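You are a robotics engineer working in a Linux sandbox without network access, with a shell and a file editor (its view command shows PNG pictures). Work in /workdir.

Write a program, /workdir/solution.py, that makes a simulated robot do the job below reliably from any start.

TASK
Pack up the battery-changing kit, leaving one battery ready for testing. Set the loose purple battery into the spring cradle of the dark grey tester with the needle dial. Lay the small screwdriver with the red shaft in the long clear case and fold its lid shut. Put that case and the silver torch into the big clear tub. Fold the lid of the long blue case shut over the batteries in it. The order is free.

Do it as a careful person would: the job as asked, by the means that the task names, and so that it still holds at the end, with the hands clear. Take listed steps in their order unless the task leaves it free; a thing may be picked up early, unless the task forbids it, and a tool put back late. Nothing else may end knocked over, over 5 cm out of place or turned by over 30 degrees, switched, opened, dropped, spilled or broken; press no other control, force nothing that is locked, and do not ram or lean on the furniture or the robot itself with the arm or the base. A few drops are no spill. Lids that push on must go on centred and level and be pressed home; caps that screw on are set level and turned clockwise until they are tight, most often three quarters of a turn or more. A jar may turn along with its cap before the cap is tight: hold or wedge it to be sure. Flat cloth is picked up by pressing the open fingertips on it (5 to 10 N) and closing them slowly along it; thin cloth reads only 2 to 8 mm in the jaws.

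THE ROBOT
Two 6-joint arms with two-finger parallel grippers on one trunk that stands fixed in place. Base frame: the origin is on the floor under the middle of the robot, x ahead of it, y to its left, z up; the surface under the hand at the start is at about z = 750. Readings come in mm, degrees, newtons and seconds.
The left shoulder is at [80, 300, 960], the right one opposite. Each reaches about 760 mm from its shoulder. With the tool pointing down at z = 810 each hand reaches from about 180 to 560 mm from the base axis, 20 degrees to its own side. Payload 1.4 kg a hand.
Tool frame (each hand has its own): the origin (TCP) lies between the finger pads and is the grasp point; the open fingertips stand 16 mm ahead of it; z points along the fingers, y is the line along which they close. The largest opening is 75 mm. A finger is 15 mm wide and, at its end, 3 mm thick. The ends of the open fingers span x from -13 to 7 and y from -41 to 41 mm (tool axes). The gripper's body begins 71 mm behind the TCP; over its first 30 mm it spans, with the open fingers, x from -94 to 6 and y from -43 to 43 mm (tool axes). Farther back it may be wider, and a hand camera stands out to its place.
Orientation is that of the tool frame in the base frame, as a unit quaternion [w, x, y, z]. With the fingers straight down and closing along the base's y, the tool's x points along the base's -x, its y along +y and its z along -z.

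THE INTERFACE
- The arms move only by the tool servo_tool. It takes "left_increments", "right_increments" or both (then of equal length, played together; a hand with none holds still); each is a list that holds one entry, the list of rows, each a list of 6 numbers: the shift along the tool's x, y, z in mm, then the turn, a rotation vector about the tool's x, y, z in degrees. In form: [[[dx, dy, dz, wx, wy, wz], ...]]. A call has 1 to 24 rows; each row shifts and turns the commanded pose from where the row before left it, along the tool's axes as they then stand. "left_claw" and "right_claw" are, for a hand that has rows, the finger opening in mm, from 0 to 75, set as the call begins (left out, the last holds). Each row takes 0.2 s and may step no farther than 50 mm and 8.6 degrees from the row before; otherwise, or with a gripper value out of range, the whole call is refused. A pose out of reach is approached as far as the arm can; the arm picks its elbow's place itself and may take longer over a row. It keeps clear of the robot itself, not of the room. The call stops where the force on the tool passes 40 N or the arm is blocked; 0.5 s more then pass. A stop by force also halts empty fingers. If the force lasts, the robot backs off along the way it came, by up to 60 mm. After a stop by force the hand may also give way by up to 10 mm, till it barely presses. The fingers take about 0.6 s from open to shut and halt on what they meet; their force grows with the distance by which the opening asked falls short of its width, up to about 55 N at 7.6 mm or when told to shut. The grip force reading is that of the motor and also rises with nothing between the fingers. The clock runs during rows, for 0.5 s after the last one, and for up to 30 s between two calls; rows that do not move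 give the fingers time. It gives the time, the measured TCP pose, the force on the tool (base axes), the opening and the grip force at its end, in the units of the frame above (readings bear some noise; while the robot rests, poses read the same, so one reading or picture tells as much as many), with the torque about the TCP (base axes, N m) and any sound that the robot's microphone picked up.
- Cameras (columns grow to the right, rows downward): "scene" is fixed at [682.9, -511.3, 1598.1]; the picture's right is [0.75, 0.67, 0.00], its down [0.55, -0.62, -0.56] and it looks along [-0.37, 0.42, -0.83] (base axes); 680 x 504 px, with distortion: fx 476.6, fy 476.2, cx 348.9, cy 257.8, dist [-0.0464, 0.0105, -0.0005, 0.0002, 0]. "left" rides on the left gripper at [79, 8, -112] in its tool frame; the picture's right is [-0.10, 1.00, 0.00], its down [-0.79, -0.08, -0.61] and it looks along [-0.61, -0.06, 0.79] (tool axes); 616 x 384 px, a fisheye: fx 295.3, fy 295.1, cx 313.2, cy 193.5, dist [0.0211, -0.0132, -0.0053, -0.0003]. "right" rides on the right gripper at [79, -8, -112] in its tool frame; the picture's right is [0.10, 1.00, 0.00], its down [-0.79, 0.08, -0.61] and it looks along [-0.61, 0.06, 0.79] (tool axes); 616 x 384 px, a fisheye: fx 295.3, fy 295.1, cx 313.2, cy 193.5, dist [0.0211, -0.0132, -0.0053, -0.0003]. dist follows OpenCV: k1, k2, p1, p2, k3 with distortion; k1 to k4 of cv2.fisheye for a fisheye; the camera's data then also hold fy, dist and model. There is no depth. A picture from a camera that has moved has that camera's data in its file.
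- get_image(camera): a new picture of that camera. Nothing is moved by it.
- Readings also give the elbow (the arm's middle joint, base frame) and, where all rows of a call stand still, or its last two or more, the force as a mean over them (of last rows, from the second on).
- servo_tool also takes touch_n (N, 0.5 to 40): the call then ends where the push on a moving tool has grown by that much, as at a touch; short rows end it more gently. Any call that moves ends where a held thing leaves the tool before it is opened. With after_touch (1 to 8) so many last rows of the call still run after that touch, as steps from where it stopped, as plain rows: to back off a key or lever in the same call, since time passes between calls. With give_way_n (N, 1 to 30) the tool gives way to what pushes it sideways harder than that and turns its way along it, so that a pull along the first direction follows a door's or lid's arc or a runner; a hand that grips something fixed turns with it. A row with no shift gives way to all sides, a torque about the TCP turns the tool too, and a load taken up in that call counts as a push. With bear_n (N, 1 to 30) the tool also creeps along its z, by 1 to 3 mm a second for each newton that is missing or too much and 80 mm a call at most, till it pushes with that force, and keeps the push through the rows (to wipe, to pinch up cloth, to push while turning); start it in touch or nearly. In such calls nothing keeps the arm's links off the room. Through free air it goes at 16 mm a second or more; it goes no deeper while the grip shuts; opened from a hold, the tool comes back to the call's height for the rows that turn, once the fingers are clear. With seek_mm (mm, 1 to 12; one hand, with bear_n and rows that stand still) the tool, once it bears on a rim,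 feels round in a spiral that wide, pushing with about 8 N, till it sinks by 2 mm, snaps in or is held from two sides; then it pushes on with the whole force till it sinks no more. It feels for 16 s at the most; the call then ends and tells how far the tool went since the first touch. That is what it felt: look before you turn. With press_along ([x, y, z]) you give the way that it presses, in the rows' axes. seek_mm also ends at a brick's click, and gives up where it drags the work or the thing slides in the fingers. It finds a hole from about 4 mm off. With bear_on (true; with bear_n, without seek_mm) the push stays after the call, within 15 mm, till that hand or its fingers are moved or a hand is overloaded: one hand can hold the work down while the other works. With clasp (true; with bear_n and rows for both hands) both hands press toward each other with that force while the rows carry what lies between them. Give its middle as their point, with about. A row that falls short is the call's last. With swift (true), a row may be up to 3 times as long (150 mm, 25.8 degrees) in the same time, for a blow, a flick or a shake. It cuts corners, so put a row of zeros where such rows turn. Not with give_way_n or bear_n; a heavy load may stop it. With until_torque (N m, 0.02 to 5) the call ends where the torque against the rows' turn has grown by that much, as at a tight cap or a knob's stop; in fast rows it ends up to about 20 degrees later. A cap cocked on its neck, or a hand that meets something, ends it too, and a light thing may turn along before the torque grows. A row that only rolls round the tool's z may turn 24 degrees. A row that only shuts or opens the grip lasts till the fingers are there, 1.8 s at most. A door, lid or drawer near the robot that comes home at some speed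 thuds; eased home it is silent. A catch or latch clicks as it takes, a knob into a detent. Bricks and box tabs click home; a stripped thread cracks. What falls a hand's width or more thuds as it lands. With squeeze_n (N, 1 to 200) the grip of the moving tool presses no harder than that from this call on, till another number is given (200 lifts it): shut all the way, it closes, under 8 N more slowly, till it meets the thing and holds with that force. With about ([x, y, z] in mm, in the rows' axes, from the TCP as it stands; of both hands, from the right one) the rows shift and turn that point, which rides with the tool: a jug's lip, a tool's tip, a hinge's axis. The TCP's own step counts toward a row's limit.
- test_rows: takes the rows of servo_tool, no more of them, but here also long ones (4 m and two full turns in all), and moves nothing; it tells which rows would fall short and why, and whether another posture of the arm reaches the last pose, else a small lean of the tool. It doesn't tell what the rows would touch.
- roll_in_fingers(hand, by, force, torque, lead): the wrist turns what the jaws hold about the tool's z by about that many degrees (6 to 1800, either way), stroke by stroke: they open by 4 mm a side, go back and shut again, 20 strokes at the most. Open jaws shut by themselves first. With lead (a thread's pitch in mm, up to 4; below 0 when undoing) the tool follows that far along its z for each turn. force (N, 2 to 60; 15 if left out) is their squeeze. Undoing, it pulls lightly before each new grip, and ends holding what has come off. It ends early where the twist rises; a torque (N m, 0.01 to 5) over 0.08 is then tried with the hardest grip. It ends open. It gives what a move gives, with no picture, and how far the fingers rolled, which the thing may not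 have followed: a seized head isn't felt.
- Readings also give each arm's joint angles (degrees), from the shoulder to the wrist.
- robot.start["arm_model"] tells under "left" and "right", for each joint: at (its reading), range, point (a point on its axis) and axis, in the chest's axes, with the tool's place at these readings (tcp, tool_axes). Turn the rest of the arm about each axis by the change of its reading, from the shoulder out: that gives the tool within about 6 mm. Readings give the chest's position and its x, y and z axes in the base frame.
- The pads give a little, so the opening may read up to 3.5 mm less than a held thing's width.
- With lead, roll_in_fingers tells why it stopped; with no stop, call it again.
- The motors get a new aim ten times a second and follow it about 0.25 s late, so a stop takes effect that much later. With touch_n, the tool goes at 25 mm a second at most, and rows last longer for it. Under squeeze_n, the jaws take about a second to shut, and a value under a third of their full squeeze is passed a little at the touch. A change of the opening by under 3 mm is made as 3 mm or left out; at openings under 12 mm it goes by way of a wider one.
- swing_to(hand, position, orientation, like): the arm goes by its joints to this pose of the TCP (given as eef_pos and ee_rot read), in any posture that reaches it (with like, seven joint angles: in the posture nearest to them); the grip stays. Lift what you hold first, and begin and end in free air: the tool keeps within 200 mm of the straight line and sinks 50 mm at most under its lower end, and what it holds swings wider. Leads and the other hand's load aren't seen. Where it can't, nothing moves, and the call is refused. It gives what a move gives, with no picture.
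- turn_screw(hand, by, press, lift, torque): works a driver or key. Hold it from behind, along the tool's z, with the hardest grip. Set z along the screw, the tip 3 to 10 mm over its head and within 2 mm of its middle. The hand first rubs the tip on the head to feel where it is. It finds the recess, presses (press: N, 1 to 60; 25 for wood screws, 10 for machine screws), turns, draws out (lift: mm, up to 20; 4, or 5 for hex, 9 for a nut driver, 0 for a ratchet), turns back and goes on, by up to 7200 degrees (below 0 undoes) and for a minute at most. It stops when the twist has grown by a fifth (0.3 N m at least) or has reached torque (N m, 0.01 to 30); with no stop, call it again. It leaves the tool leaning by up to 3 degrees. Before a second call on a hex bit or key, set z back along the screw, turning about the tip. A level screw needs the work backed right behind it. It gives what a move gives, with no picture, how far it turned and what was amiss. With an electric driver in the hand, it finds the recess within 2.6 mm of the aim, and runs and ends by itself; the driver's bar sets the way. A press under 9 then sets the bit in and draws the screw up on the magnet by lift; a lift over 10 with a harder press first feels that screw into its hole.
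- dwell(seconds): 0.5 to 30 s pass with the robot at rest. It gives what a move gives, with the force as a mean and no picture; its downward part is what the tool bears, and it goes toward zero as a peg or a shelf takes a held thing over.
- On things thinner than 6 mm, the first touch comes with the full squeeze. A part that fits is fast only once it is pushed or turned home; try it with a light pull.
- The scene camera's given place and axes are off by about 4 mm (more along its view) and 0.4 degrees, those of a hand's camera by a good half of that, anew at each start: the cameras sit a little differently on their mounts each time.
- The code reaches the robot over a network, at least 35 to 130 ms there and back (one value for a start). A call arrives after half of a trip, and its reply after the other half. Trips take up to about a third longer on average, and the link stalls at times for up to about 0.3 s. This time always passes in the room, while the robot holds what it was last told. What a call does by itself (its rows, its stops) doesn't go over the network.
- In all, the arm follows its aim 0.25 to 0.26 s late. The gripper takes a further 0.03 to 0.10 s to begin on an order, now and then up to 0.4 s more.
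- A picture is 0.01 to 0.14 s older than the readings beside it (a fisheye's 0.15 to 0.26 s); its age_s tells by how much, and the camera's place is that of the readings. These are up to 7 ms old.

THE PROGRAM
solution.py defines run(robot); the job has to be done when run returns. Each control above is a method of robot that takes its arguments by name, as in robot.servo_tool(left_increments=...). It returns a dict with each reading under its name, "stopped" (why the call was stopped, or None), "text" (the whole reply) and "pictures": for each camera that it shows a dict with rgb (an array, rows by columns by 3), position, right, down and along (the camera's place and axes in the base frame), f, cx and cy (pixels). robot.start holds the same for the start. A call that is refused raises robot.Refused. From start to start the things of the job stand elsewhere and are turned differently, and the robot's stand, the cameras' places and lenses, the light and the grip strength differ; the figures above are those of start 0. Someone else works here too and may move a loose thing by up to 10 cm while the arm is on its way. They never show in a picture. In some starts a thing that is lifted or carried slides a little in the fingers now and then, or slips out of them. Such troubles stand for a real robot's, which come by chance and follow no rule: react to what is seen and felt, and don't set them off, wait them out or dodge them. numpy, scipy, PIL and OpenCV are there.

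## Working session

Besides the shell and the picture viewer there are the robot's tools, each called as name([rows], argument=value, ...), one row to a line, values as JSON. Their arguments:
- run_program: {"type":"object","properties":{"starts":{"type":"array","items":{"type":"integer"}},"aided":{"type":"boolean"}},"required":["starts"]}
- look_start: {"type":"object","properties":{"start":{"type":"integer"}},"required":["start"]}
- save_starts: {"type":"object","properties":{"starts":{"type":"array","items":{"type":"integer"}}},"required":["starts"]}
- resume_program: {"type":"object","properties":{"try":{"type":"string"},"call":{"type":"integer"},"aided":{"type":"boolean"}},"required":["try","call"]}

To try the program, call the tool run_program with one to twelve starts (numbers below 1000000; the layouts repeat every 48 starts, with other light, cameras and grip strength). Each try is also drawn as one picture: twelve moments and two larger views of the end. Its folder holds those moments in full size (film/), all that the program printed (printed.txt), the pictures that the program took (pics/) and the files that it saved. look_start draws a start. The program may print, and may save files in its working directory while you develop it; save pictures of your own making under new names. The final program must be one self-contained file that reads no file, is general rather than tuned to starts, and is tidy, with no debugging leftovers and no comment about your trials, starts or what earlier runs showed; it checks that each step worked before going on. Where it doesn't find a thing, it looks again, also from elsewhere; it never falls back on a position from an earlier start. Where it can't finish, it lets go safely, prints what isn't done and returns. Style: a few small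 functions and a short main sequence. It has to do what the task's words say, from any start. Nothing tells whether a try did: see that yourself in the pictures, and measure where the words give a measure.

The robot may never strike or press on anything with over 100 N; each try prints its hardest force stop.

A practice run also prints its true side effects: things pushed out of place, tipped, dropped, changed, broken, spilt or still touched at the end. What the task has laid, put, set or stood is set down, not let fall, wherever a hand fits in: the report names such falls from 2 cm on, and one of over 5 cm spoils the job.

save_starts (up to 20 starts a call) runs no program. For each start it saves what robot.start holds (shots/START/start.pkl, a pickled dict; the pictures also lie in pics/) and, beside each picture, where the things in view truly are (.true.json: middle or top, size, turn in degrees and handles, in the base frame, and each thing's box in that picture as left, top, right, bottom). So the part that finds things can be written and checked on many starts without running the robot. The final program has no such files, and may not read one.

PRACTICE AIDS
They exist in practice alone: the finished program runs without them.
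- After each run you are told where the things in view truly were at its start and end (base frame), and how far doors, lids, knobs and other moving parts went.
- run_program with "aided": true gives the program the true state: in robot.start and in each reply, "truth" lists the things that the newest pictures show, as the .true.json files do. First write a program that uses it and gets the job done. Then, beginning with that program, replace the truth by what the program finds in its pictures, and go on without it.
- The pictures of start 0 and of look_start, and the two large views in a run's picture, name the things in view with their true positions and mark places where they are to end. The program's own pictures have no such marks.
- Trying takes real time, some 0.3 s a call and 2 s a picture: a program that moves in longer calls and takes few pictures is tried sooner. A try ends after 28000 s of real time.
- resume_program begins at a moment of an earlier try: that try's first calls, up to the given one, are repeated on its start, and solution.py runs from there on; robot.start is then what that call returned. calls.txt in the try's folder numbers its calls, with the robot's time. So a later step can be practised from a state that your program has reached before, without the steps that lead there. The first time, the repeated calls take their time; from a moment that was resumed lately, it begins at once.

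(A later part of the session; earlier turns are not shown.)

```bash
cd /workdir && cat src/j_steps.py src/e_things.py
```

```text
# ---------------------------------------------------------------- the steps of the job

CASE_FLOOR, TUB_FLOOR, CRADLE_FLOOR = TABLE + 4, TABLE + 7, TABLE + 10
PLATE, SEAT = 26, 17        # in the tester's frame: the x of the plus contact and the z of a seated battery's axis
TILT = 18                   # of the battery as its plus end goes in


def either_end(pose):
    return [pose, pose @ turn(180 * Z)]


def stow_screwdriver(bench):
    screwdriver, case = bench.screwdriver, bench.clear_case
    bench.locate(case, screwdriver)
    spots = Spots([(cost, pose) for cost, y in ((0, -8), (0.7, -14)) for pose in either_end(case.pose @ shift([0, y, 4]))],
                  CASE_FLOOR, bench.room(screwdriver))
    put_down(bench, take_up(bench, screwdriver, spots), spots, case, close_look=True)
    if np.any(abs(apply(inv(case.pose), screwdriver.points())[:, :2]) > [106, 34]):
        raise Trouble("the screwdriver does not lie in the clear case")
    bench.things.remove(screwdriver)


class Stroke(NamedTuple):
    """A route to behind an open lid, and the poses that lead from there down onto the shut lid."""
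    cost: float
    arm: Arm
    route: Route
    arc: np.ndarray


def plan_stroke(bench, case, size):
    _, width, height = size
    tips = np.array([apply(case.pose @ hinge(width, height, angle), [0, 13 - width / 2, height + 10])
                     for angle in np.linspace(120, 0, 13)])
    hand, room, others = hand_shape(0), bench.room(), bench.room(case)

    def rate(option, budget):
        arm, yaw, lean = option
        bearing = heading(tips[6] - arm.chain.points[0])
        arc = np.array([shift(tip) for tip in tips - tips[6]]) @ leaning(arm.chain, tips[6], bearing + yaw, lean) @ shift(-15 * Z)
        if any(arm.chain.reaches(pose) is None for pose in arc[::4]):
            return None
        cost = others.crowding(arc, hand).max()
        route = route_to(arm.chain, arc[0], hand, room, budget - cost)
        return route and Stroke(cost + route.cost, arm, route, arc)

    return cheapest([((lean / 15) ** 2 + abs(yaw) / 100, (arm, yaw, lean)) for arm in bench.arms
                     for yaw in both_ways((0, 35, 70, 100)) for lean in (0, 10, 20, 30, 40)], rate, BUDGET)


def shut_lid(bench, case, size, shut):
    bench.locate(case)
    stroke = plan_stroke(bench, case, size)
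    if not stroke:
        raise Trouble(f"neither hand can get behind the lid of the {case.name}")
    arm = stroke.arm
    arc = approach(bench, arm, case, stroke.route, close_look=False, claw=0) @ inv(stroke.arc[0]) @ stroke.arc
    arm.slide(arc[0], pace=12)
    arm.way_out = [raised(arc[-1], hand_shape(0), FREE_AIR)]
    arm.follow(arc[1:])
    latched = "click" in arm.reply["text"] or any(
        arm.press(shift(-4 * Z) @ arc[-1], -force * Z) < 1 or "click" in arm.reply["text"] for force in (4, 8, 12))
    arm.way_out = [shift(30 * Z) @ arc[-1], stroke.route.top]
    arm.withdraw(rest=2)
    arm.set_jaws(75)
    views = [bench.look(arm), bench.overlook()]
    case.kind = max(case.kind, shut, key=lambda kind: fit_outline(kind, case.pose, views).agreement)
    case.known = case.find(views[:1])
    if case.kind is not shut or not latched:
        raise Trouble(f"the lid of the {case.name} is not shut")


def shut_clear_case(bench):
    shut_lid(bench, bench.clear_case, CLEAR_SIZE, CLEAR_SHUT)


def shut_blue_case(bench):
    shut_lid(bench, bench.blue_case, BLUE_SIZE, BLUE_SHUT)


def case_spots(bench, side):
    poses = either_end(bench.tub.pose @ turn(side * Z) @ shift([0, -24, 7]))
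    return Spots([(0, pose) for pose in poses], TUB_FLOOR, bench.room(bench.clear_case))


def torch_spots(bench, case_pose):
    """Places on the tub's floor beside a case that has the given pose."""
    case, tub = bench.clear_case, bench.tub
    side = min(range(0, 360, 90), key=lambda side: apply(inv(tub.pose @ turn(side * Z)), case_pose[:3, 3])[1])
    poses = [(abs(x) / 30, pose) for x in (-14, 0, 14) for y in (42, 52, 60)
             for pose in either_end(tub.pose @ turn(side * Z) @ shift([x, y, 7]))]
    others = [thing.points() for thing in bench.things if thing not in (case, bench.torch) and thing.known]
    return Spots(poses, TUB_FLOOR, Room(others + [apply(case_pose, case.kind.bulk)]))


class Side(NamedTuple):
    cost: float
    angle: float


def stow_case(bench):
    def rate(side, budget):
        spots = case_spots(bench, side)
        first = plan_carry(bench, bench.clear_case, spots, budget)
        second = first and plan_carry(bench, bench.torch, torch_spots(bench, spots.poses[0][1]), budget - first.cost)
        return second and Side(first.cost + second.cost, side)

    bench.locate(bench.tub, bench.clear_case, bench.torch)
    side = cheapest([(0, side) for side in range(0, 360, 90)], rate, 2 * BUDGET)
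    if not side:
        raise Trouble("neither hand reaches into the tub")
    spots = case_spots(bench, side.angle)
    put_down(bench, take_up(bench, bench.clear_case, spots), spots, bench.tub)
    bench.tub.contents.append(bench.clear_case)


def stow_torch(bench):
    bench.locate(bench.tub, bench.torch)
    spots = torch_spots(bench, bench.clear_case.pose)
    put_down(bench, take_up(bench, bench.torch, spots), spots, bench.tub)


def in_cradle(tester, x, z, tilt, y=0.0):
    """The battery's pose with the middle of its plus end at x, y and z and its minus end raised by tilt."""
    return tester.pose @ shift([x, y, z]) @ turn(tilt * Y) @ shift([-25, 0, -7])


def off_seat(bench):
    """How far the battery's minus and plus ends are from their seats, along the tester's axes."""
    ends = apply(inv(bench.tester.pose) @ bench.battery.pose, [[-25, 0, 7], [25, 0, 7]])
    return ends - [[PLATE - 50, 0, SEAT], [PLATE, 0, SEAT]]


def between_contacts(bench):
    return np.all(abs(off_seat(bench)) < [[4, 5, 12], [4, 5, 7]])


def meet_plate(bench, arm, grip):
    """Slides the battery along the cradle till its plus end nudges the tester, and gives that end's supposed x."""
    tester, before = bench.tester, bench.tester.pose
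    for x in PLATE + np.array([1, 3.5, 6]):
        arm.slide(in_cradle(tester, x, SEAT + 1.5, TILT) @ grip, pace=3, rest=2)
        if not tester.find([bench.look(arm)]) or (inv(before) @ tester.pose)[0, 3] > 0.8:
            break
    return apply(inv(tester.pose) @ arm.pose @ inv(grip), [25, 0, 7])[0]


def insert_battery(bench):
    """Sets the battery's plus end against the cradle's plate and levels it, which pushes the spring back."""
    battery, tester = bench.battery, bench.tester
    entry = PLATE - 7, SEAT + 3, TILT
    spots = Spots([(0, in_cradle(tester, *entry))], CRADLE_FLOOR, bench.room(battery), in_cradle(tester, PLATE, SEAT + 2, 0))
    arm = take_up(bench, battery, spots)
    goal = approach(bench, arm, tester, place_route(arm, battery, arm.hold, spots, np.inf))
    grip = inv(in_cradle(tester, *entry)) @ goal
    arm.slide(shift(7 * Z) @ goal, pace=8)
    arm.settle(shift(7 * Z) @ goal)
    arm.slide(goal, pace=3)
    arm.settle(goal, tolerance=2, tries=2)
    x, y = meet_plate(bench, arm, grip) + 1, -1.5 * np.sign(goal[:3, 2] @ tester.pose[:3, 1])
    arm.follow([in_cradle(tester, x, SEAT + 2 * share, TILT - (TILT + 2) * share, y) @ grip for share in np.linspace(0, 1, 8)])
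    arm.press(in_cradle(tester, x, SEAT + 3, -2, y) @ grip, -5 * Z)
    let_go(arm, CRADLE_FLOOR + 2)
    arm.way_out[0] = shift(32 * unit(Z - arm.pose[:3, 2])) @ arm.pose
    arm.withdraw()


ASTRIDE = Grasp((0,), 7, 21, 10, 10, 10, (0, 10, 19, 27, 35, 43))


def plan_press(bench):
    """The best arm and route to bring the fingertips astride the battery in its seat."""
    seat, room = in_cradle(bench.tester, PLATE, SEAT, 0), bench.room(bench.battery)

    def rate(option, budget):
        route = pick_route(option[0], Thing("seat", BATTERY, 0, ASTRIDE), seat, option[1], room, budget)
        return route and Plan(route.cost, *option, route)

    plan = cheapest([(2 * cost, (arm, hold)) for arm in bench.arms for cost, hold in holds(ASTRIDE)], rate, 2 * BUDGET)
    if not plan:
        raise Trouble("neither hand reaches the battery in the cradle")
    return plan


def inspect_cradle(bench, plan):
    """Finds the battery in pictures from two sides, which tell its height too."""
    arm, top, views = plan.arm, plan.route.top, []
    bench.use(arm)
    for distance in (130, 0):
        arm.swing(arm.chain.motors_for(shift(distance * arm.inward(top)) @ top)[0], claw=75)
        views.append(bench.look(arm))
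    bench.tester.known = bench.tester.find(views)
    bench.battery.known = bench.battery.find(views, freedoms=LOOSE)
    if not (bench.tester.known and bench.battery.known):
        raise Trouble("the battery is not to be seen in the tester")


def press_battery(bench, plan):
    """Presses the battery down with the fingertips astride it, nearer to its higher end."""
    arm, tester = plan.arm, bench.tester
    minus, plus = off_seat(bench)
    _, y, z = (minus + plus) / 2
    goal = approach(bench, arm, tester, plan.route, claw=ASTRIDE.opening)
    along, across = tester.pose[:3, 0], tester.pose[:3, 1]
    goal = shift(np.clip(1.5 * (plus[2] - minus[2]), -10, 10) * along + np.clip(y, -1.5, 1.5) * across) @ goal
    fingers = unit(goal[:3, 2] - along * (along @ goal[:3, 2]))
    astride = shift((y - np.clip(y, -1.5, 1.5)) * across + z * Z) @ goal
    arm.slide(shift(-10 * fingers) @ astride, pace=8)
    arm.settle(shift(-10 * fingers) @ astride)
    arm.slide(astride, pace=4)
    arm.press(goal, 8 * unit(fingers - Z))
    arm.relax()
    arm.way_out[0] = shift(-32 * fingers) @ arm.pose
    arm.withdraw()


def load_battery(bench):
    bench.locate(bench.tester, bench.battery)
    if not between_contacts(bench):
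        insert_battery(bench)
    for _ in range(4):
        plan = plan_press(bench)
        inspect_cradle(bench, plan)
        if not between_contacts(bench):
            break
        if off_seat(bench)[:, 2].max() < 1.8:
            return
        press_battery(bench, plan)
    raise Trouble("the battery does not sit in the cradle")
# ---------------------------------------------------------------- what the things look like

class Paint(NamedTuple):
    """A colour: its ranges of red, blue and light, and the mix of channels in which its rim shows."""
    low: tuple
    high: tuple
    contrast: tuple


WOOD = Paint((-0.16, -0.4, -1.3), (0.16, 0.12, 0.6), ())
CLEAR = Paint((-0.13, 0.12, -0.6), (0.0, 0.4, 0.7), (-3, -1, 4, 0, 0, 0))
BLUISH = Paint((-0.35, 0.15, -0.7), (-0.08, 0.55, 0.5), (-3, 0, 3, 0, 0, 0))
TEAL = Paint((-0.7, 0.25, -0.8), (-0.22, 0.7, 0.3), (-2, 0, 2, 0, 0, 0))
SILVER = Paint((-0.2, 0.24, -0.8), (-0.04, 0.48, 2), (0, 0, 0, -1.5, 1.5, 0))
PALE = SILVER._replace(contrast=(0, 1, 0, 0, 0, 0))
PURPLE = Paint((0.02, 0.45, -1.3), (0.5, 1.2, 0.4), (0, -1.5, 1.5, 0, 0, 0))
WHITE = Paint((-0.25, 0.2, -0.2), (0.05, 0.5, 2), (0.3, 0.4, 0.3, 0, 0, 0))
RED = Paint((0.25, -0.15, -1.6), (2, 0.5, 0.2), (2, -2, 0, 0, 0, 0))
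SLATE = Paint((-0.7, 0.3, -2.2), (-0.1, 1.0, -0.35), (-1, -0.5, 0.5, 0, 0, 0))
YELLOW = Paint((-0.1, -2, -0.8), (0.5, -0.3, 1), (1, 0.5, -1.5, 0, 0, 0))


def rod(*rings):
    """The rings of a round part along x, each given by its x, radius and height."""
    around = np.linspace(0, 2 * np.pi, 24, endpoint=False)
    return np.vstack([np.c_[x + 0 * around, r * np.cos(around), z + r * np.sin(around)] for x, r, z in rings])


def rod_bulk(*rings):
    """Points all over such a round part."""
    xs, radii, heights = np.transpose(rings)
    return rod(*((x, np.interp(x, xs, radii), np.interp(x, xs, heights)) for x in np.arange(xs[0], xs[-1] + 1, 6)))[::2]


def plate(xs, ys, z, corner=0.0):
    """The rim of a level rectangle with round corners."""
    around = np.radians(np.arange(7.5, 360, 15))
    x, y = np.cos(around), np.sin(around)
    return np.c_[np.where(x > 0, xs[1] - corner, xs[0] + corner) + corner * x,
                 np.where(y > 0, ys[1] - corner, ys[0] + corner) + corner * y, z + 0 * x]


class Kind(NamedTuple):
    """A kind of thing: convex parts with their paints, and points that fill it.

    Its frame stands on the table under its middle, with x along its length.
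    """
    parts: list
    bulk: np.ndarray
    symmetry: int = 360     # the turn after which it looks the same
    marks: list = None      # level patches of paint to spot it by, where its parts won't do
    sleeved: bool = False   # whether its parts are round bands whose paint leaves their ends bare


def hinge(width, height, angle):
    """The pose of a case's lid, turned open about the upper edge of its +y side."""
    return shift([0, width / 2, height]) @ turn(-angle * X) @ shift([0, -width / 2, -height])


def case_kind(paint, length, width, height, angle):
    xs, ys = np.array([-length, length]) / 2, np.array([-width, width]) / 2
    inset, lid = np.array([3, -3]), hinge(width, height, angle)
    tray = np.vstack([plate(xs + inset, ys + inset, 0, 4), plate(xs, ys, height, 6)])
    cover = apply(lid, np.vstack([plate(xs, ys, height, 6), plate(xs + inset / 2, ys + inset / 2, height + 7, 5)]))
    edge = apply(lid, lattice(xs + 2 * inset, [ys[0], ys[0] + 3], [height, height + 7]))
    parts = [(tray, paint), (cover, paint), (edge, paint)] if angle else [(np.vstack([tray, cover]), paint)]
    walls = block((xs[0], ys[0], 0), (xs[1], ys[1], height))
    walls = walls[(abs(walls[:, 0]) > xs[1] - 1) | (abs(walls[:, 1]) > ys[1] - 1)]
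    bulk = np.vstack([walls, apply(lid, block((xs[0], ys[0], height), (xs[1], ys[1], height + 7), 7))])
    return Kind(parts, bulk, 360 if angle else 180)


BATTERY = Kind([(rod((-24.5, 7, 7), (9.5, 7, 7)), PURPLE), (rod((9.5, 7, 7), (23, 7, 7)), PALE)],
               rod_bulk((-24, 7, 7), (24, 7, 7)), sleeved=True)
TESTER = Kind([(np.vstack([plate((-42.2, 36.4), (-13, 89.3), z, 2) for z in (0, 22.4)]), SLATE),
               (plate((-34.8, 29), (43, 81.7), 22.7), WHITE),
               (np.vstack([plate((-9.6, 3.6), (17.4, 30.6), z, 6.6) for z in (23, 27)]), YELLOW)],
              np.vstack([block((-43, 14, 0), (37, 90, 22.5)), block((-43, -14, 0), (-32, 14, 22.5)),
                         block((26, -14, 0), (37, 14, 24)), plate((-9.6, 3.6), (17.4, 30.6), 27, 6.6)]))
SCREWDRIVER = Kind([(rod((-64, 6, 6.5), (12, 6, 6.5)), CLEAR), (rod((13, 2.5, 6.5), (56, 2.3, 6.5)), RED)],
                   rod_bulk((-69, 6.5, 6.5), (12, 6.5, 6.5), (15, 3, 6.5), (69, 3, 6.5)))
TORCH = Kind([(rod((-81, 14, 14), (26, 15, 19.5)), SILVER),
              (rod((26, 15, 19.5), (44, 21, 20.5), (83, 21.7, 22)), SILVER)],
             rod_bulk((-84, 14, 14), (26, 15, 19.5), (44, 21, 21), (84, 22, 22)))
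TUB = Kind([(np.vstack([rounded_square(131, 103), rounded_square(131, 111), rounded_square(109.6, 8)]), BLUISH),
            (rounded_square(70.8, 6), BLUISH)],
           np.vstack([rounded_square(104 + z / 6.5, z, 150) for z in range(8, 117, 6)] +
                     [rounded_square(half, z, 150) for half in (129, 136) for z in (104, 110, 116)]),
           90, [(rounded_square(108, 6), BLUISH), (rounded_square(131, 107), BLUISH)])
CLEAR_SIZE, BLUE_SIZE = (212, 68, 19), (200, 74, 20)
CLEAR_OPEN, CLEAR_SHUT = (case_kind(CLEAR, *CLEAR_SIZE, angle) for angle in (95, 0))
BLUE_OPEN, BLUE_SHUT = (case_kind(TEAL, *BLUE_SIZE, angle) for angle in (90, 0))
```

```bash
cd /workdir && cat src/a_geometry.py src/b_chain.py src/d_room.py
```

```text
"""Packs up the battery-changing kit and leaves one battery in the tester.

Lengths are in mm, angles in degrees, poses are 4 x 4 matrices in the base frame.
"""
import functools
import itertools
from typing import NamedTuple

import cv2
import numpy as np
from scipy import sparse
from scipy.optimize import least_squares, minimize
from scipy.spatial import cKDTree
from scipy.spatial.transform import Rotation

TABLE = 750.0
X, Y, Z = np.eye(3)
inv, norm = np.linalg.inv, np.linalg.norm


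class Trouble(Exception):
    """A step did not work out; the message says how."""


# ---------------------------------------------------------------- geometry

def turn(vector):
    """The pose that turns by a rotation vector."""
    result = np.eye(4)
    result[:3, :3] = cv2.Rodrigues(np.radians(np.asarray(vector, float)))[0]
    return result


def shift(vector):
    result = np.eye(4)
    result[:3, 3] = vector
    return result


def step_pose(step):
    return shift(step[:3]) @ turn(step[3:])


def angles(pose):
    """The rotation vector of a pose."""
    return np.degrees(Rotation.from_matrix(pose[:3, :3]).as_rotvec())


def difference(pose, other):
    """The shift and the turn, along the base's axes, that lead from other to pose."""
    return np.r_[pose[:3, 3] - other[:3, 3], angles(pose[:3, :3] @ other[:3, :3].T)]


def nudged(pose, change):
    """The pose after a shift and a turn along the base's axes; undoes difference."""
    result = turn(change[3:]) @ pose
    result[:3, 3] = pose[:3, 3] + change[:3]
    return result


def frame(axes, origin):
    u, _, v = np.linalg.svd(np.array(axes, float).T)
    result = shift(origin)
    result[:3, :3] = u @ v
    return result


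def apply(pose, points):
    return np.asarray(points) @ pose[:3, :3].T + pose[:3, 3]


def flat_pose(x, y, yaw):
    """The pose of a thing that lies on the table."""
    return shift([x, y, TABLE]) @ turn(yaw * Z)


def heading(vector):
    return np.degrees(np.arctan2(vector[1], vector[0]))


def unit(vectors):
    return vectors / norm(vectors, axis=-1, keepdims=True)


def lattice(xs, ys, zs):
    return np.stack(np.meshgrid(xs, ys, zs, indexing="ij"), -1).reshape(-1, 3).astype(float)


def between(start, end, pace, turn_pace=6.0):
    """Poses on the straight line from start to end, the last one being end."""
    change = difference(end, start)
    count = int(np.ceil(max(norm(change[:3]) / pace, norm(change[3:]) / turn_pace, 1)))
    return [nudged(start, change * (i + 1) / count) for i in range(count)]


# ---------------------------------------------------------------- the arm's model

WRIST = np.array([-44, 0, -166])


class Chain:
    """One arm's kinematics, as read from the motors and as it truly stands.

    errors holds the joints' zero errors (6), the camera's shift and turn on its mount (6)
    and the shift and lean of the arm's foot (6).
    """
    ERROR_SPREAD = np.array([1, 1, 1, 3, 2, 2, 0.5, 0.5, 0.8, 0.3, 0.3, 0.3, 10, 10, 6, 0.5, 1, 0.1])
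    SAG = np.array([0, 0.04, 0.13, 0.55, 0.8, 0])       # degrees for each N m
    MASSES = np.array([0, 1.3, 1.0, 0.35, 0.35, 0.7])   # kg, of the link after each joint
    STIFFNESS = np.array([70, 88, 90, 13, 5, 4])        # N m for each radian that a joint is held off its aim
    PLAY = np.array([0.145, 0.01, 0, 0, 0.04, 0.02])    # degrees that a joint trails its reading

    def __init__(self, start, side):
        model = start["arm_model"][side]
        chest = frame(start["chest axes"], start["chest position"])
        self.used = [i for i, axis in enumerate(model["axis"]) if np.any(axis)]
        self.home = np.array(model["at"])[self.used]
        self.limits = np.array(model["range"])[self.used]
        self.points = apply(chest, np.array(model["point"])[self.used])
        self.axes = np.array(model["axis"])[self.used] @ chest[:3, :3].T
        self.axes /= norm(self.axes, axis=1, keepdims=True)
        self.tool = chest @ frame(model["tool_axes"], model["tcp"])
        self.mount = inv(self.tool) @ camera_pose(start["pictures"][side])
        self.errors, self.likely_errors = np.zeros(18), np.zeros(18)

    def forward(self, joints):
        """The tool's pose and each joint's point and axis."""
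        pose, points, axes = np.eye(4), [], []
        for point, axis, angle in zip(self.points, self.axes, joints - self.home):
            points.append(pose[:3, :3] @ point + pose[:3, 3])
            axes.append(pose[:3, :3] @ axis)
            link = turn(axis * angle)
            link[:3, 3] = point - link[:3, :3] @ point
            pose = pose @ link
        return pose @ self.tool, np.array(points), np.array(axes)

    def inverse(self, pose, seed):
        """The joint angles nearest to seed that give the pose, and how far they miss it."""
        joints, weight = np.array(seed, float), np.array([1, 1, 1, 200, 200, 200])
        for _ in range(30):
            now, points, axes = self.forward(joints)
            turn_left = cv2.Rodrigues(pose[:3, :3] @ now[:3, :3].T)[0].ravel()
            miss = np.r_[pose[:3, 3] - now[:3, 3], turn_left] * weight
            if norm(miss) < 0.02:
                break
            slope = np.vstack([np.cross(axes, now[:3, 3] - points).T, axes.T]) * weight[:, None]
            step = np.degrees(np.linalg.solve(slope.T @ slope + 9 * np.eye(6), slope.T @ miss))
            joints = np.clip(joints + step / max(1, abs(step).max() / 25), *self.limits.T)
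        return joints, norm(miss)

    def sag(self, joints):
        """How far each joint gives under the arm's own weight."""
        tool, points, axes = self.forward(joints)
        centres = np.array([points[0], points[1:3].mean(0), points[2:4].mean(0), points[3],
                            points[4], apply(tool, [-43, 0, -90])])
        moments = [self.MASSES[i:] @ (centres[i:] - points[i]) for i in range(6)]
        return self.SAG * np.sum(np.cross(moments, -0.00981 * Z) * axes, 1)

    def strain(self, joints, force):
        """How far beyond these angles the joints have to aim for the tool to push with a force."""
        tool, points, axes = self.forward(joints)
        return np.degrees(np.sum(np.cross(tool[:3, 3] - points, force / 1000) * axes, 1) / self.STIFFNESS)

    def lean(self, errors):
        return shift(self.points[0]) @ step_pose(errors[12:]) @ shift(-self.points[0])

    def true_pose(self, links, errors):
        """The tool's true pose; links are the motors' angles with the sag added."""
        return self.lean(errors) @ self.forward(links + errors[:6])[0]

    def true_mount(self, errors):
        return step_pose(errors[6:12]) @ self.mount

    def true_camera(self, links, errors):
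        return self.true_pose(links, errors) @ self.true_mount(errors)

    def motors_for(self, pose, seed=None):
        """The motors' angles that truly give the pose, and how far they miss it."""
        if seed is None:
            bearing = heading(apply(pose, WRIST) - self.points[0])
            roll = (heading(-pose[:3, 0]) - bearing + 180) % 360 - 180
            seed = [bearing * self.axes[0, 2], 40, 90, 30, 90, roll * self.axes[5, 2]]
        links, miss = self.inverse(inv(self.lean(self.errors)) @ pose, seed)
        return links - self.errors[:6] - self.sag(links), miss

    def may_reach(self, poses):
        """A quick test, for an array of poses, of the elbow's stretch and the wrist's roll."""
        wrists = poses[:, :3, :3] @ WRIST + poses[:, :3, 3] - self.points[0]
        outward = unit(wrists * [1, 1, 0])
        across = np.cross(Z, outward)
        last_links = unit(poses[:, :3, 2] - across * np.sum(across * poses[:, :3, 2], 1, keepdims=True))
        stretch = norm(wrists - 74 * last_links - 20 * outward - 41 * Z, axis=1)
        return (stretch < 510) & (np.sum(across * poses[:, :3, 1], 1) > -0.5)

    def reaches(self, pose):
        """The motors' angles for a pose that leaves the elbow bent and no joint at its end, else None."""
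        if not self.may_reach(pose[None])[0]:
            return None
        motors, miss = self.motors_for(pose)
        spare = np.minimum(motors - self.limits[:, 0], self.limits[:, 1] - motors)
        return motors if miss < 0.2 and spare.min() > 4 and motors[2] > 42 else None
# ---------------------------------------------------------------- shapes and room to move

DOWN = np.diag([-1.0, 1, -1, 1])
FREE_AIR = TABLE + 140
AMPLE = 16.0
FINGER = np.array([                 # sections along the tool's z: z, x from, x to, thickness
    (16, -5, 5, 3), (0, -21, 6, 5.5), (-20, -41, 7, 11), (-34, -60, 8, 16), (-43, -92, 9, 22), (-62, -92, 10, 22)])
FINGER_MARKS = np.array([[5.3, -39.3, 12.5], [5.3, 39.3, 12.5]])


def block(low, high, spacing=6.0):
    """Points that fill a box."""
    return lattice(*(np.linspace(a, b, int(np.ceil((b - a) / spacing)) + 1) for a, b in zip(low, high)))


def rounded_square(half, z, count=48):
    around = np.linspace(0, 2 * np.pi, count, endpoint=False)
    x, y = np.cos(around), np.sin(around)
    return half * np.c_[x, y, 0 * x] / (x ** 4 + y ** 4)[:, None] ** 0.25 + z * Z


def balls(points, radius=0.0):
    return np.c_[points, np.full(len(points), radius)]


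def placed(pose, shape):
    return np.c_[apply(pose, shape[:, :3]), shape[:, 3]]


@functools.lru_cache
def hand_shape(gap):
    """The hand as balls in the tool's frame: rows of x, y, z and radius."""
    pieces = [[[80, 0, -118, 22], [-44, 0, -105, 34], [-82, 0, -88, 22], [-44, 0, -165, 40], [-44, 0, -235, 48]],
              balls(block((0, 0, -118), (60, 0, -118), 15), 10), balls(lattice(range(-86, 1, 12), [-36, 36], [-72]), 9),
              balls(lattice([-86, -1], [-22, -7, 7, 22], [-72]), 9)]
    for z in (14.5, 8, 0, -10, -21, -34, -52):
        back, front, thickness = (np.interp(-z, -FINGER[:, 0], FINGER[:, i]) for i in (1, 2, 3))
        xs = np.linspace(back + thickness / 3, front - thickness / 3, int((front - back) / (thickness / 2 + 6)) + 2)
        pieces.append(balls(lattice(xs, [(gap + thickness) / 2, -(gap + thickness) / 2], [z]), thickness / 2))
    return np.vstack(pieces)


def lowest(poses, shape):
    return np.min(poses[..., 2, :3] @ shape[:, :3].T - shape[:, 3], -1) + poses[..., 2, 3]


def raised(poses, shape, floor):
    """The poses, lifted as far as it takes to keep the shape above a floor."""
    poses = np.array(poses)
    poses[..., 2, 3] += np.maximum(0, floor - lowest(poses, shape))
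    return poses


def leaning(chain, position, yaw, lean):
    """A pose with the fingers down, but leaning away from the arm's foot."""
    return shift(position) @ turn(lean * unit(np.cross(position - chain.points[0], Z))) @ turn(yaw * Z) @ DOWN


class Room:
    """What a hand has to keep clear of: a floor, the beam that bears the arms and the given points."""
    BEAM = np.vstack([block((160, -430, 796), (160, 430, 860)), block((60, -430, 860), (160, 430, 860), 8)])

    def __init__(self, clouds, floor=TABLE):
        self.tree, self.floor = cKDTree(np.vstack([self.BEAM, *clouds])), floor

    def clearance(self, poses, shape):
        """For each pose, how far the shape stays from everything."""
        poses = np.array(poses)
        points = shape[:, :3] @ poses[:, :3, :3].transpose(0, 2, 1) + poses[:, None, :3, 3]
        free = np.where(shape[:, 2] < -25, points[..., 2] - self.floor, np.inf)
        for part in (shape[:, 3] <= 11, shape[:, 3] > 11):
            nearest = self.tree.query(points[:, part], distance_upper_bound=AMPLE + shape[part, 3].max(initial=0))[0]
            free[:, part] = np.minimum(free[:, part], nearest)
        return np.min(free - shape[:, 3], 1)

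    def crowding(self, poses, shape):
        """For each pose, what it costs to come so close to things."""
        clearance = self.clearance(poses, shape)
        return np.where(clearance > 2, 40 / clearance.clip(2, AMPLE) - 40 / AMPLE, np.inf)


BODY = Room([rounded_square(48, z) + [60, y, 0] for y in (-300, 300) for z in range(860, 1020, 8)], floor=0)


def clears_body(chain, stations, shape):
    """Whether the robot, which goes by its motors' angles, will let the hand pass by its own body."""
    way = np.linspace(stations[:-1], stations[1:], 6).reshape(-1, 6)
    return BODY.clearance([chain.forward(motors)[0] for motors in way], shape).min() > 12


def cheapest(options, rate, budget):
    """The best outcome of rate(option, budget left) over (cost, option) pairs, that cost added; or None."""
    best = None
    for cost, option in sorted(options, key=lambda pair: pair[0]):
        if cost + 0.3 >= budget:
            break
        outcome = rate(option, budget - cost)
        if outcome and outcome.cost + cost < budget:
            budget = outcome.cost + cost
            best = outcome._replace(cost=budget)
    return best


class Route(NamedTuple):
    """A way down from free air: its top, a pose just short of the goal, and the goal."""
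    cost: float
    top: np.ndarray = None
    near: np.ndarray = None
    goal: np.ndarray = None


def route_to(chain, goal, shape, room, budget):
    """The roomiest way down to a pose, or None; its last leg runs along the fingers."""
    near = goal @ shift(-32 * Z)
    stations = [chain.reaches(goal), chain.reaches(near)]
    if any(motors is None for motors in stations) or not clears_body(chain, stations, shape):
        return None
    shape = np.vstack([shape, balls([apply(inv(goal), chain.forward(stations[0])[1][4])], 48)])
    least = room.crowding(between(near, goal, 8), shape).max()
    outward = unit((goal[:3, 3] - chain.points[0]) * [1, 1, 0])

    def rate(bend, budget):
        top = raised(nudged(near, np.r_[-bend[0] * outward, bend[1] * np.cross(outward, Z)]), shape, FREE_AIR)
        cost = room.crowding(between(top, near, 9), shape).max() - least if chain.may_reach(top[None])[0] else np.inf
        motors = chain.reaches(top) if cost < budget else None
        if motors is not None and clears_body(chain, [stations[1], motors], shape[:-1]):
            return Route(max(cost, 0), top, near, goal)

    bends = (0, 0), (30, 0), (0, 12), (30, 12), (70, 0), (70, 12), (0, 24), (-30, 0)
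    return cheapest([(least + 0.02 * i, bend) for i, bend in enumerate(bends)], rate, budget)


def best_route(chain, costs, goals, shape, room, budget):
    """The best route to any of an array of goals, each of which has a cost of its own."""
    likely = chain.may_reach(goals) & (costs < budget)
    if not likely.any():
        return None
    options = [(cost + crowding, (goal, crowding)) for cost, goal, crowding
               in zip(costs[likely], goals[likely], room.crowding(goals[likely], shape))]

    def rate(option, budget):
        route = route_to(chain, option[0], shape, room, budget + option[1])
        return route and route._replace(cost=route.cost - option[1])

    return cheapest(options, rate, budget)
```

```bash
cd /workdir && cat src/c_views.py src/f_finding.py
```

```text
# ---------------------------------------------------------------- pictures

def camera_pose(picture):
    return frame([picture["right"], picture["down"], picture["along"]], picture["position"])


def sample(image, pixels, border=0):
    """The image's values at an array of pixels of any shape."""
    flat = pixels.reshape(-1, 2).astype(np.float32)
    padded = np.pad(flat, ((0, -len(flat) % 1024), (0, 0))).reshape(-1, 1024, 2)
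    values = cv2.remap(image, padded, None, cv2.INTER_LINEAR, borderValue=(border,) * 4)
    return values.reshape(-1, *image.shape[2:])[:len(flat)].reshape(pixels.shape[:-1] + image.shape[2:])


def blur(image, sigma):
    return cv2.GaussianBlur(image, (0, 0), sigma)


class View:
    """A picture with the best estimate of where it was taken from."""

    def __init__(self, picture, chain=None, links=None, gap=75):
        self.lens, self.rgb, self.chain, self.links = picture, np.asarray(picture["rgb"], np.uint8), chain, links
        self.pose = self.given = camera_pose(picture)
        self.own_error = np.zeros(6)
        self.grain = None
        self.measure_colours()
        self.clear = self.past_hand(gap) if chain else np.ones(self.red.shape, np.uint8)

    def measure_colours(self):
        """Takes colours relative to the table's wood, which cancels the colour cast.

        The tints red, blue and light are log ratios; shadows do not show in the first two.
        """
        logs = np.log(blur(np.float32(self.rgb), 1.0) + 3)
        tints = np.dstack([logs[..., 0] - logs[..., 1], logs[..., 2] - logs[..., 1], logs[..., 1]])
        wood = np.median(tints[cv2.inRange(tints, (-0.1, -1, 3), (0.4, -0.22, 6)) > 0], 0)
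        self.tints = tints - wood
        self.red, self.blue, self.light = np.moveaxis(self.tints, 2, 0)
        self.gain = np.exp(-wood[2] - np.array([wood[0], 0, wood[1]]))

    def channels(self, pixels):
        """The relative red, green and blue at the pixels, then the three tints."""
        return np.concatenate([self.gain * (3.0 + sample(self.rgb, pixels)), sample(self.tints, pixels)], -1)

    def shows(self, pixels):
        return sample(np.float32(self.clear), pixels) > 0.9

    def past_hand(self, gap):
        """Marks the pixels that are hidden neither by the hand nor by the lens's rim."""
        rows, cols = np.indices(self.red.shape)
        clear = (np.hypot(cols - self.lens["cx"], rows - self.lens["cy"]) < 300).astype(np.uint8)
        sections = [lattice([back, front], [gap / 2, gap / 2 + thick], [z]) for z, back, front, thick in FINGER]
        pieces = [np.vstack(pair) * [1, side, 1] for pair in zip(sections, sections[1:]) for side in (-1, 1)]
        for piece in pieces + [lattice([-92, 8], np.linspace(-55, 55, 9), [-58, -85])]:
            pixels = self.project(piece, self.chain.true_mount(self.chain.errors))
            cv2.fillConvexPoly(clear, cv2.convexHull(np.int32(pixels + 0.5)), 0)
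        return cv2.erode(clear, np.ones((5, 5)))

    def hide(self, shape):
        """Leaves out of account what lies behind some balls: rows of x, y, z and radius."""
        radii = 3 + self.lens["f"] * shape[:, 3] / norm(shape[:, :3] - self.pose[:3, 3], axis=1)
        for (col, row), radius in zip(self.project(shape[:, :3]), radii):
            cv2.circle(self.clear, (int(col), int(row)), int(radius), 0, -1)

    def project(self, points, pose=None):
        x, y, z = np.moveaxis(apply(inv(self.pose if pose is None else pose), points), -1, 0)
        k, radius = self.lens["dist"], np.hypot(x, y) + 1e-9
        if self.lens.get("model") == "fisheye":
            angle = np.arctan2(radius, z).clip(0, 1.5)
            scale = angle * np.polyval([k[3], k[2], k[1], k[0], 1], angle ** 2) / radius
            u, v = x * scale, y * scale
        else:
            x, y = x / np.maximum(z, radius / 2), y / np.maximum(z, radius / 2)
            square = x * x + y * y
            scale = np.polyval([k[4], k[1], k[0], 1], square)
            u = x * scale + 2 * k[2] * x * y + k[3] * (square + 2 * x * x)
            v = y * scale + 2 * k[3] * x * y + k[2] * (square + 2 * y * y)
        return np.stack([self.lens["f"] * u + self.lens["cx"], self.lens["fy"] * v + self.lens["cy"]], -1)


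def find_fingertips(chain, views):
    """Takes the camera's shift on its mount from where the dark, open fingertips show."""
    found = []
    for expected in views[0].project(FINGER_MARKS, chain.mount):
        pixels = lattice(np.arange(-22, 22, 0.25), np.arange(-24, 26, 0.25), [0])[:, :2].reshape(176, -1, 2) + expected
        brightest = np.max([view.channels(pixels)[..., 0] for view in views], 0)
        count, labels, stats, _ = cv2.connectedComponentsWithStats(np.uint8(brightest < 0.72))
        finger = pixels[labels == 1 + stats[1:, 4].argmax()] if count > 1 else pixels[0]
        found.append(finger[finger[:, 1] < finger[:, 1].min() + 5].mean(0))
    fit = least_squares(lambda moved: (views[0].project(FINGER_MARKS - moved, chain.mount) - found).ravel(), np.zeros(3))
    if norm(fit.fun) < 3 and norm(fit.x) < 12:
        chain.errors[6:9] = chain.likely_errors[6:9] = fit.x


# ---------------------------------------------------------------- calibration on the table's grain

CELL, PATCH = 1.5, 20       # the table's map has cells of that size, and a patch reaches that many cells round its middle
MAP_CORNER = np.array([160, -800, TABLE])
MAP_KNOTS = (MAP_CORNER + CELL * lattice(np.arange(1.5, 496, 4), np.arange(1.5, 1068, 4), [0])).reshape(124, -1, 3)


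class Grain(NamedTuple):
    """The wood's fine pattern on the table's map, the share of each patch that it covers, and the pose it was laid out from."""
    pattern: np.ndarray
    cover: np.ndarray
    pose: np.ndarray


def map_grain(view):
    """Lays a view's grain out on the table's map, leaving out things and shadows' edges."""
    grey = np.log(view.rgb.mean(2, dtype=np.float32) + 8)
    smooth = blur(grey, 2.0)
    edge = np.hypot(cv2.Sobel(smooth, -1, 1, 0), cv2.Sobel(smooth, -1, 0, 1)) / 8 > 0.025
    wood = (abs(blur(view.red, 1.5)) < 0.16) & (abs(blur(view.blue, 1.5) + 0.18) < 0.3) & (view.light > -1.3)
    wood = cv2.erode((wood & ~edge) * view.clear, np.ones((5, 5)))
    slant = norm((MAP_KNOTS - view.pose[:3, 3])[..., :2], axis=-1) / (view.pose[2, 3] - TABLE)
    pixels, slant = (cv2.resize(np.float32(knots), None, fx=4, fy=4) for knots in (view.project(MAP_KNOTS), slant))
    mask = np.float32((sample(np.float32(wood), pixels) > 0.9) & (slant < 2))
    values = sample(grey, pixels) * mask
    fine, coarse = (blur(values, s / CELL) / (blur(mask, s / CELL) + 1e-4) for s in (1.3, 6))
    cover = cv2.blur(mask, (2 * PATCH + 1,) * 2)[::PATCH, ::PATCH].copy()
    view.grain = Grain(np.int8(100 * np.tanh((fine - coarse) / 0.025) * mask), cover, view.pose)


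def peak_offset(before, peak, after):
    return (after - before) / (2 * (2 * peak - before - after) + 1e-9)


def shared_patches(one, other):
    return np.argwhere((one.cover > 0.65) & (other.cover > 0.5)) * PATCH


def match_grain(one, other, reach):
    """Pairs of rays, each in its camera's axes, that meet the same patch of the table."""
    def cut(grain, middle, half):
        return np.float32(grain.pattern[middle[0] - half:middle[0] + half + 1, middle[1] - half:middle[1] + half + 1])

    cells, pairs = int(reach / CELL), []
    for middle in shared_patches(one, other):
        if np.any(middle < PATCH + cells) or np.any(middle + PATCH + cells >= one.pattern.shape):
            continue
        scores = cv2.matchTemplate(cut(other, middle, PATCH + cells), cut(one, middle, PATCH), cv2.TM_CCORR_NORMED)
        _, best, _, (col, row) = cv2.minMaxLoc(scores)
        if best > 0.35 and 0 < row < 2 * cells and 0 < col < 2 * cells:
            moved = [row - cells + peak_offset(*scores[row - 1:row + 2, col]),
                     col - cells + peak_offset(*scores[row, col - 1:col + 2])]
            pairs.append([apply(inv(one.pose), MAP_CORNER + CELL * np.r_[middle, 0]),
                          apply(inv(other.pose), MAP_CORNER + CELL * np.r_[middle + moved, 0])])
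    return np.reshape(pairs, (-1, 2, 3))


def meet_table(poses, rays):
    """Where rays meet the table, and how that moves with a shift and a turn of their camera."""
    along = np.einsum("nij,nj->ni", poses[:, :3, :3], rays)
    along *= ((TABLE - poses[:, 2, 3]) / along[:, 2])[:, None]
    by_shift = np.concatenate([np.tile(np.eye(2), (len(rays), 1, 1)), -along[:, :2, None] / along[:, 2:, None]], 2)
    by_turn = np.radians(np.cross(along[:, None], by_shift))
    return (poses[:, :3, 3] + along)[:, :2], np.concatenate([by_shift, by_turn], 2)


class Calibration:
    """Finds the arms' errors and the cameras' true poses that make all pictures agree on the table."""
    OWN_SPREAD = {"scene": np.array([5, 5, 5, 0.4, 0.4, 0.4]), "hand": np.array([0.5, 0.5, 0.5, 0.1, 0.1, 0.1])}
    RECENT = 8

    def __init__(self, chains, survey):
        self.chains, self.survey, self.views = chains, survey, list(survey)
        for reach in (54, 24, 9):
            for view in survey:
                self.place(view)
                map_grain(view)
            self.matches = {(a, b): match_grain(a.grain, b.grain, reach) for a, b in itertools.combinations(survey, 2)}
            self.solve(np.geomspace(reach / 2, max(1, reach / 15), 8))

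    def place(self, view):
        base = view.chain.true_camera(view.links, view.chain.errors) if view.chain else view.given
        view.pose = nudged(base, view.own_error)

    def add(self, view):
        self.place(view)
        map_grain(view)
        self.views = self.survey + self.views[len(self.survey):][-self.RECENT:]
        self.matches = {pair: rays for pair, rays in self.matches.items() if set(pair) <= set(self.views)}
        for old in sorted(self.views, key=lambda old: len(shared_patches(view.grain, old.grain)))[-6:]:
            self.matches[view, old] = match_grain(view.grain, old.grain, 9)
        self.views.append(view)
        self.solve([3, 1.5, 1])

    def pose_slopes(self):
        """How each view's pose changes with the unknowns: the arms' errors, then each view's own."""
        count = len(self.views)
        slopes = np.hstack([np.zeros((6 * count, 36)), np.eye(6 * count)])
        for i, view in enumerate(self.views):
            if view.chain:
                chain, column = view.chain, 18 * self.chains.index(view.chain)
                poses = [chain.true_camera(view.links, chain.errors + e) for e in 0.01 * np.eye(19, 18)]
                slopes[6 * i:6 * i + 6, column:column + 18] = np.transpose(
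                    [difference(pose, poses[-1]) / 0.01 for pose in poses[:-1]])
        return slopes

    def solve(self, tolerances):
        rays = np.concatenate(list(self.matches.values()))
        owners = np.concatenate([np.tile([self.views.index(view) for view in pair], (len(matches), 1))
                                 for pair, matches in self.matches.items()])
        columns = np.broadcast_to(6 * owners[:, None, :, None] + np.arange(6), (len(rays), 2, 2, 6)).ravel()
        spreads = np.concatenate([chain.ERROR_SPREAD for chain in self.chains] +
                                 [self.OWN_SPREAD["hand" if view.chain else "scene"] for view in self.views])
        likely = np.concatenate([chain.likely_errors for chain in self.chains] + [np.zeros(6 * len(self.views))])
        slopes = self.pose_slopes()
        for tolerance in tolerances:
            poses = np.array([view.pose for view in self.views])
            (a, by_a), (b, by_b) = (meet_table(poses[owners[:, k]], rays[:, k]) for k in (0, 1))
            weight = 1 / (1 + np.sum((a - b) ** 2, 1) / tolerance ** 2) / max(tolerance / 2, 1)
            entries = np.stack([by_a, -by_b], 2) * weight[:, None, None, None]
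            jacobian = sparse.csr_matrix((entries.ravel(), (np.arange(2 * len(rays)).repeat(12), columns)),
                                         (2 * len(rays), len(slopes)))
            state = np.concatenate([c.errors for c in self.chains] + [v.own_error for v in self.views])
            normal = slopes.T @ (jacobian.T @ jacobian).toarray() @ slopes + np.diag(spreads ** -2.0)
            pull = slopes.T @ (jacobian.T @ ((a - b) * weight[:, None]).ravel()) + (state - likely) / spreads ** 2
            state -= np.linalg.solve(normal, pull)
            for chain, errors in zip(self.chains, state[:36].reshape(2, 18)):
                chain.errors = errors
            for view, error in zip(self.views, state[36:].reshape(-1, 6)):
                view.own_error = error
                self.place(view)
# ---------------------------------------------------------------- finding things

FLAT = np.eye(6)[[0, 1, 5]]         # the freedoms of a thing that lies on a known floor
LOOSE = np.eye(6)[[0, 1, 2, 4, 5]]  # those of one that may lie at any height and tilt


class Sighting(NamedTuple):
    """A fitted pose and the share of the visible outline that agrees with it, less if little is visible."""
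    pose: np.ndarray
    agreement: float


def sleeve_rim(eye, corners):
    """Points that go round the side which a round band along x turns to the eye."""
    middle, (length, _, width) = corners.mean(0), np.ptp(corners, axis=0)
    toward = (eye - middle)[1:]
    around = np.radians(heading(toward)) + np.arccos(min(width / 2 / norm(toward), 0.9)) * np.linspace(-1, 1, 13)
    arc = middle + width / 2 * np.c_[0 * around, np.cos(around), np.sin(around)]
    return np.vstack([arc + length / 2 * X, arc[::-1] - length / 2 * X])


def outline(view, pose, corners, sleeved, count=64):
    """Points, in the thing's frame, that go round a part as the view sees it."""
    eye = apply(inv(pose), view.pose[:3, 3])
    corners = sleeve_rim(eye, corners) if sleeved else corners
    rays = corners - eye
    along = unit(rays.mean(0))
    flat = 1000 * rays @ np.linalg.svd(along[None])[2][1:].T / (rays @ along)[:, None]
    order = np.arange(len(flat)) if sleeved else cv2.convexHull(np.float32(flat), returnPoints=False).ravel()
    order = np.append(order, order[0])
    length = np.r_[0, np.cumsum(norm(np.diff(flat[order], axis=0), axis=1))]
    stations = np.linspace(0, length[-1], count, endpoint=False)
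    return np.transpose([np.interp(stations, length, column) for column in corners[order].T])


def edge_offsets(view, pose, points, paint, freedoms, reach):
    """For the visible points of an outline: how far out the picture's edge lies (pixels, nan
    where there is none), and how the point moves outward with each freedom of the pose."""
    pixels, *moved = view.project(np.array([apply(pose @ step_pose(step), points) for step in [np.zeros(6), *freedoms]]))
    normals = (np.roll(pixels, 1, 0) - np.roll(pixels, -1, 0))[:, ::-1] * [1, -1]
    normals *= np.sign(np.sum(normals * (pixels - pixels.mean(0)))) / (norm(normals, axis=1, keepdims=True) + 1e-9)
    steps = np.arange(-reach - 1.5, reach + 1.6, 0.5)
    lines = pixels[:, None] + steps[:, None] * normals[:, None]
    beside = normals[:, None, ::-1] * [1, -1]
    values = view.channels(np.array([lines - beside, lines, lines + beside])).mean(0) @ paint.contrast
    falls = sum(values[:, i:i - 6] - values[:, 6 - i:len(steps) - i] for i in (0, 1, 2)) / 2.5
    clear = view.shows(lines)
    falls *= clear[:, :-6] & clear[:, 6:]
    best = 1 + np.argmax((np.minimum(falls, 0.3 + falls / 4) * (1 - (steps[3:-3] / reach) ** 2 / 2))[:, 1:-1], 1)
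    before, peak, after = (falls[np.arange(len(best)), best + i] for i in (-1, 0, 1))
    offsets = np.where(peak > 0.12, steps[best + 3] + np.clip(peak_offset(before, peak, after), -1, 1) / 2, np.nan)
    seen = clear[:, abs(steps) < 2.6].all(1)
    return offsets[seen], np.sum((np.array(moved) - pixels) * normals, 2).T[seen]


def fit_outline(kind, pose, views, freedoms=FLAT, reaches=(8, 5, 3, 3)):
    """Moves the pose till the parts' outlines lie on the pictures' edges."""
    for reach in reaches:
        found = [edge_offsets(view, pose, outline(view, pose, corners, kind.sleeved), paint, freedoms, reach)
                 for view in views for corners, paint in kind.parts]
        offsets, slopes = (np.concatenate(column) for column in zip(*found))
        good, change = np.isfinite(offsets), np.zeros(len(freedoms))
        for tolerance in np.geomspace(reach, reach / 4, 5):
            weighted = slopes[good].T / (1 + ((offsets[good] - slopes[good] @ change) / tolerance) ** 2) ** 2
            change = np.linalg.solve(weighted @ slopes[good] + 0.1 * np.eye(len(change)), weighted @ offsets[good])
        pose = pose @ step_pose(change @ freedoms)
    agreeing = np.sum(abs(offsets - slopes @ change) < 1.5)
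    return Sighting(pose, agreeing / max(len(offsets), 0.65 * 64 * len(kind.parts)))


def paint_map(views, paint, cells):
    """For each point, the share of the views in which it shows the paint."""
    hits, looks = 0, 0.3
    for view in views:
        painted = cv2.inRange(view.tints, paint.low, paint.high) / np.float32(255)
        both = sample(np.dstack([painted * view.clear, view.clear]), view.project(cells))
        hits, looks = hits + both[..., 0], looks + both[..., 1]
    return hits / looks


def stencil(corners, yaw, cell):
    """A filter that answers to a part's footprint with nothing of its paint round it."""
    gap = 1 + int(np.ptp(corners[:, 2]) / 6 / cell)
    half = int(norm(corners[:, :2], axis=1).max() / cell) + 2 * gap + 4
    footprint = apply(turn(yaw * Z), corners)[:, 1::-1] / cell + half
    inside = cv2.fillConvexPoly(np.zeros((2 * half + 1,) * 2, np.float32),
                                cv2.convexHull(np.int32(footprint * 16)), 1, shift=4)
    ring = cv2.dilate(inside, np.ones((4 * gap + 5,) * 2)) - cv2.dilate(inside, np.ones((2 * gap + 1,) * 2))
    return inside / inside.sum() - ring / ring.sum()


def likely_poses(kind, views, area, base, count=4, cell=3.0):
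    """The poses at which the parts' paints stand out best."""
    xs, ys = (np.arange(low, high, cell) for low, high in zip(*area))
    yaws = np.arange(0, kind.symmetry, 6)
    scores = np.zeros((len(yaws), len(xs), len(ys)), np.float32)
    for corners, paint in kind.marks or kind.parts:
        shown = paint_map(views, paint, lattice(xs, ys, [base + corners[:, 2].mean()]).reshape(len(xs), -1, 3))
        scores += [cv2.filter2D(shown, -1, stencil(corners, yaw, cell), borderType=cv2.BORDER_REPLICATE) for yaw in yaws]
    span = int(np.ptp(kind.bulk[:, 1]) / 4 / cell) + 2
    for _ in range(count):
        k, i, j = np.unravel_index(scores.argmax(), scores.shape)
        if scores[k, i, j] > 0.15 * len(kind.parts):
            yield shift([xs[i], ys[j], base]) @ turn(yaws[k] * Z)
        scores[np.arange(k - 4, k + 5) % len(yaws), max(i - span, 0):i + span + 1, max(j - span, 0):j + span + 1] = 0


def search(kind, views, area, base, hints=(), freedoms=FLAT):
    """The best sighting of a kind of thing that lies at one of the hinted poses or else within the area."""
    best = Sighting(np.eye(4), 0)
    for pose in itertools.chain(hints, likely_poses(kind, views, area, base)):
        nearest = sorted(views, key=lambda view: (not view.shows(view.project(pose[:3, 3])), norm(view.pose[:3, 3] - pose[:3, 3])))
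        sighting = fit_outline(kind, pose, nearest[:4], freedoms)
        if sighting.agreement > best.agreement + (0.05 if hints else 0):
            best = sighting
        if hints and best.agreement > 0.88:
            break
    if hints:
        turns = round(heading((inv(best.pose) @ hints[0])[:3, 0]) / kind.symmetry)
        best = best._replace(pose=best.pose @ turn(turns * kind.symmetry * Z))
    return best


def work_area(views):
    """The part of the table in which things may lie, from its near edge on."""
    xs = np.arange(150, 400, 3.0)
    wood = paint_map(views, WOOD, lattice(xs, np.arange(-500, 500, 10), [TABLE]).reshape(len(xs), -1, 3)).mean(1)
    edge = xs[np.argmax(wood > 0.5 * wood.max())]
    return (edge, -720), (edge + 600, 620)
```

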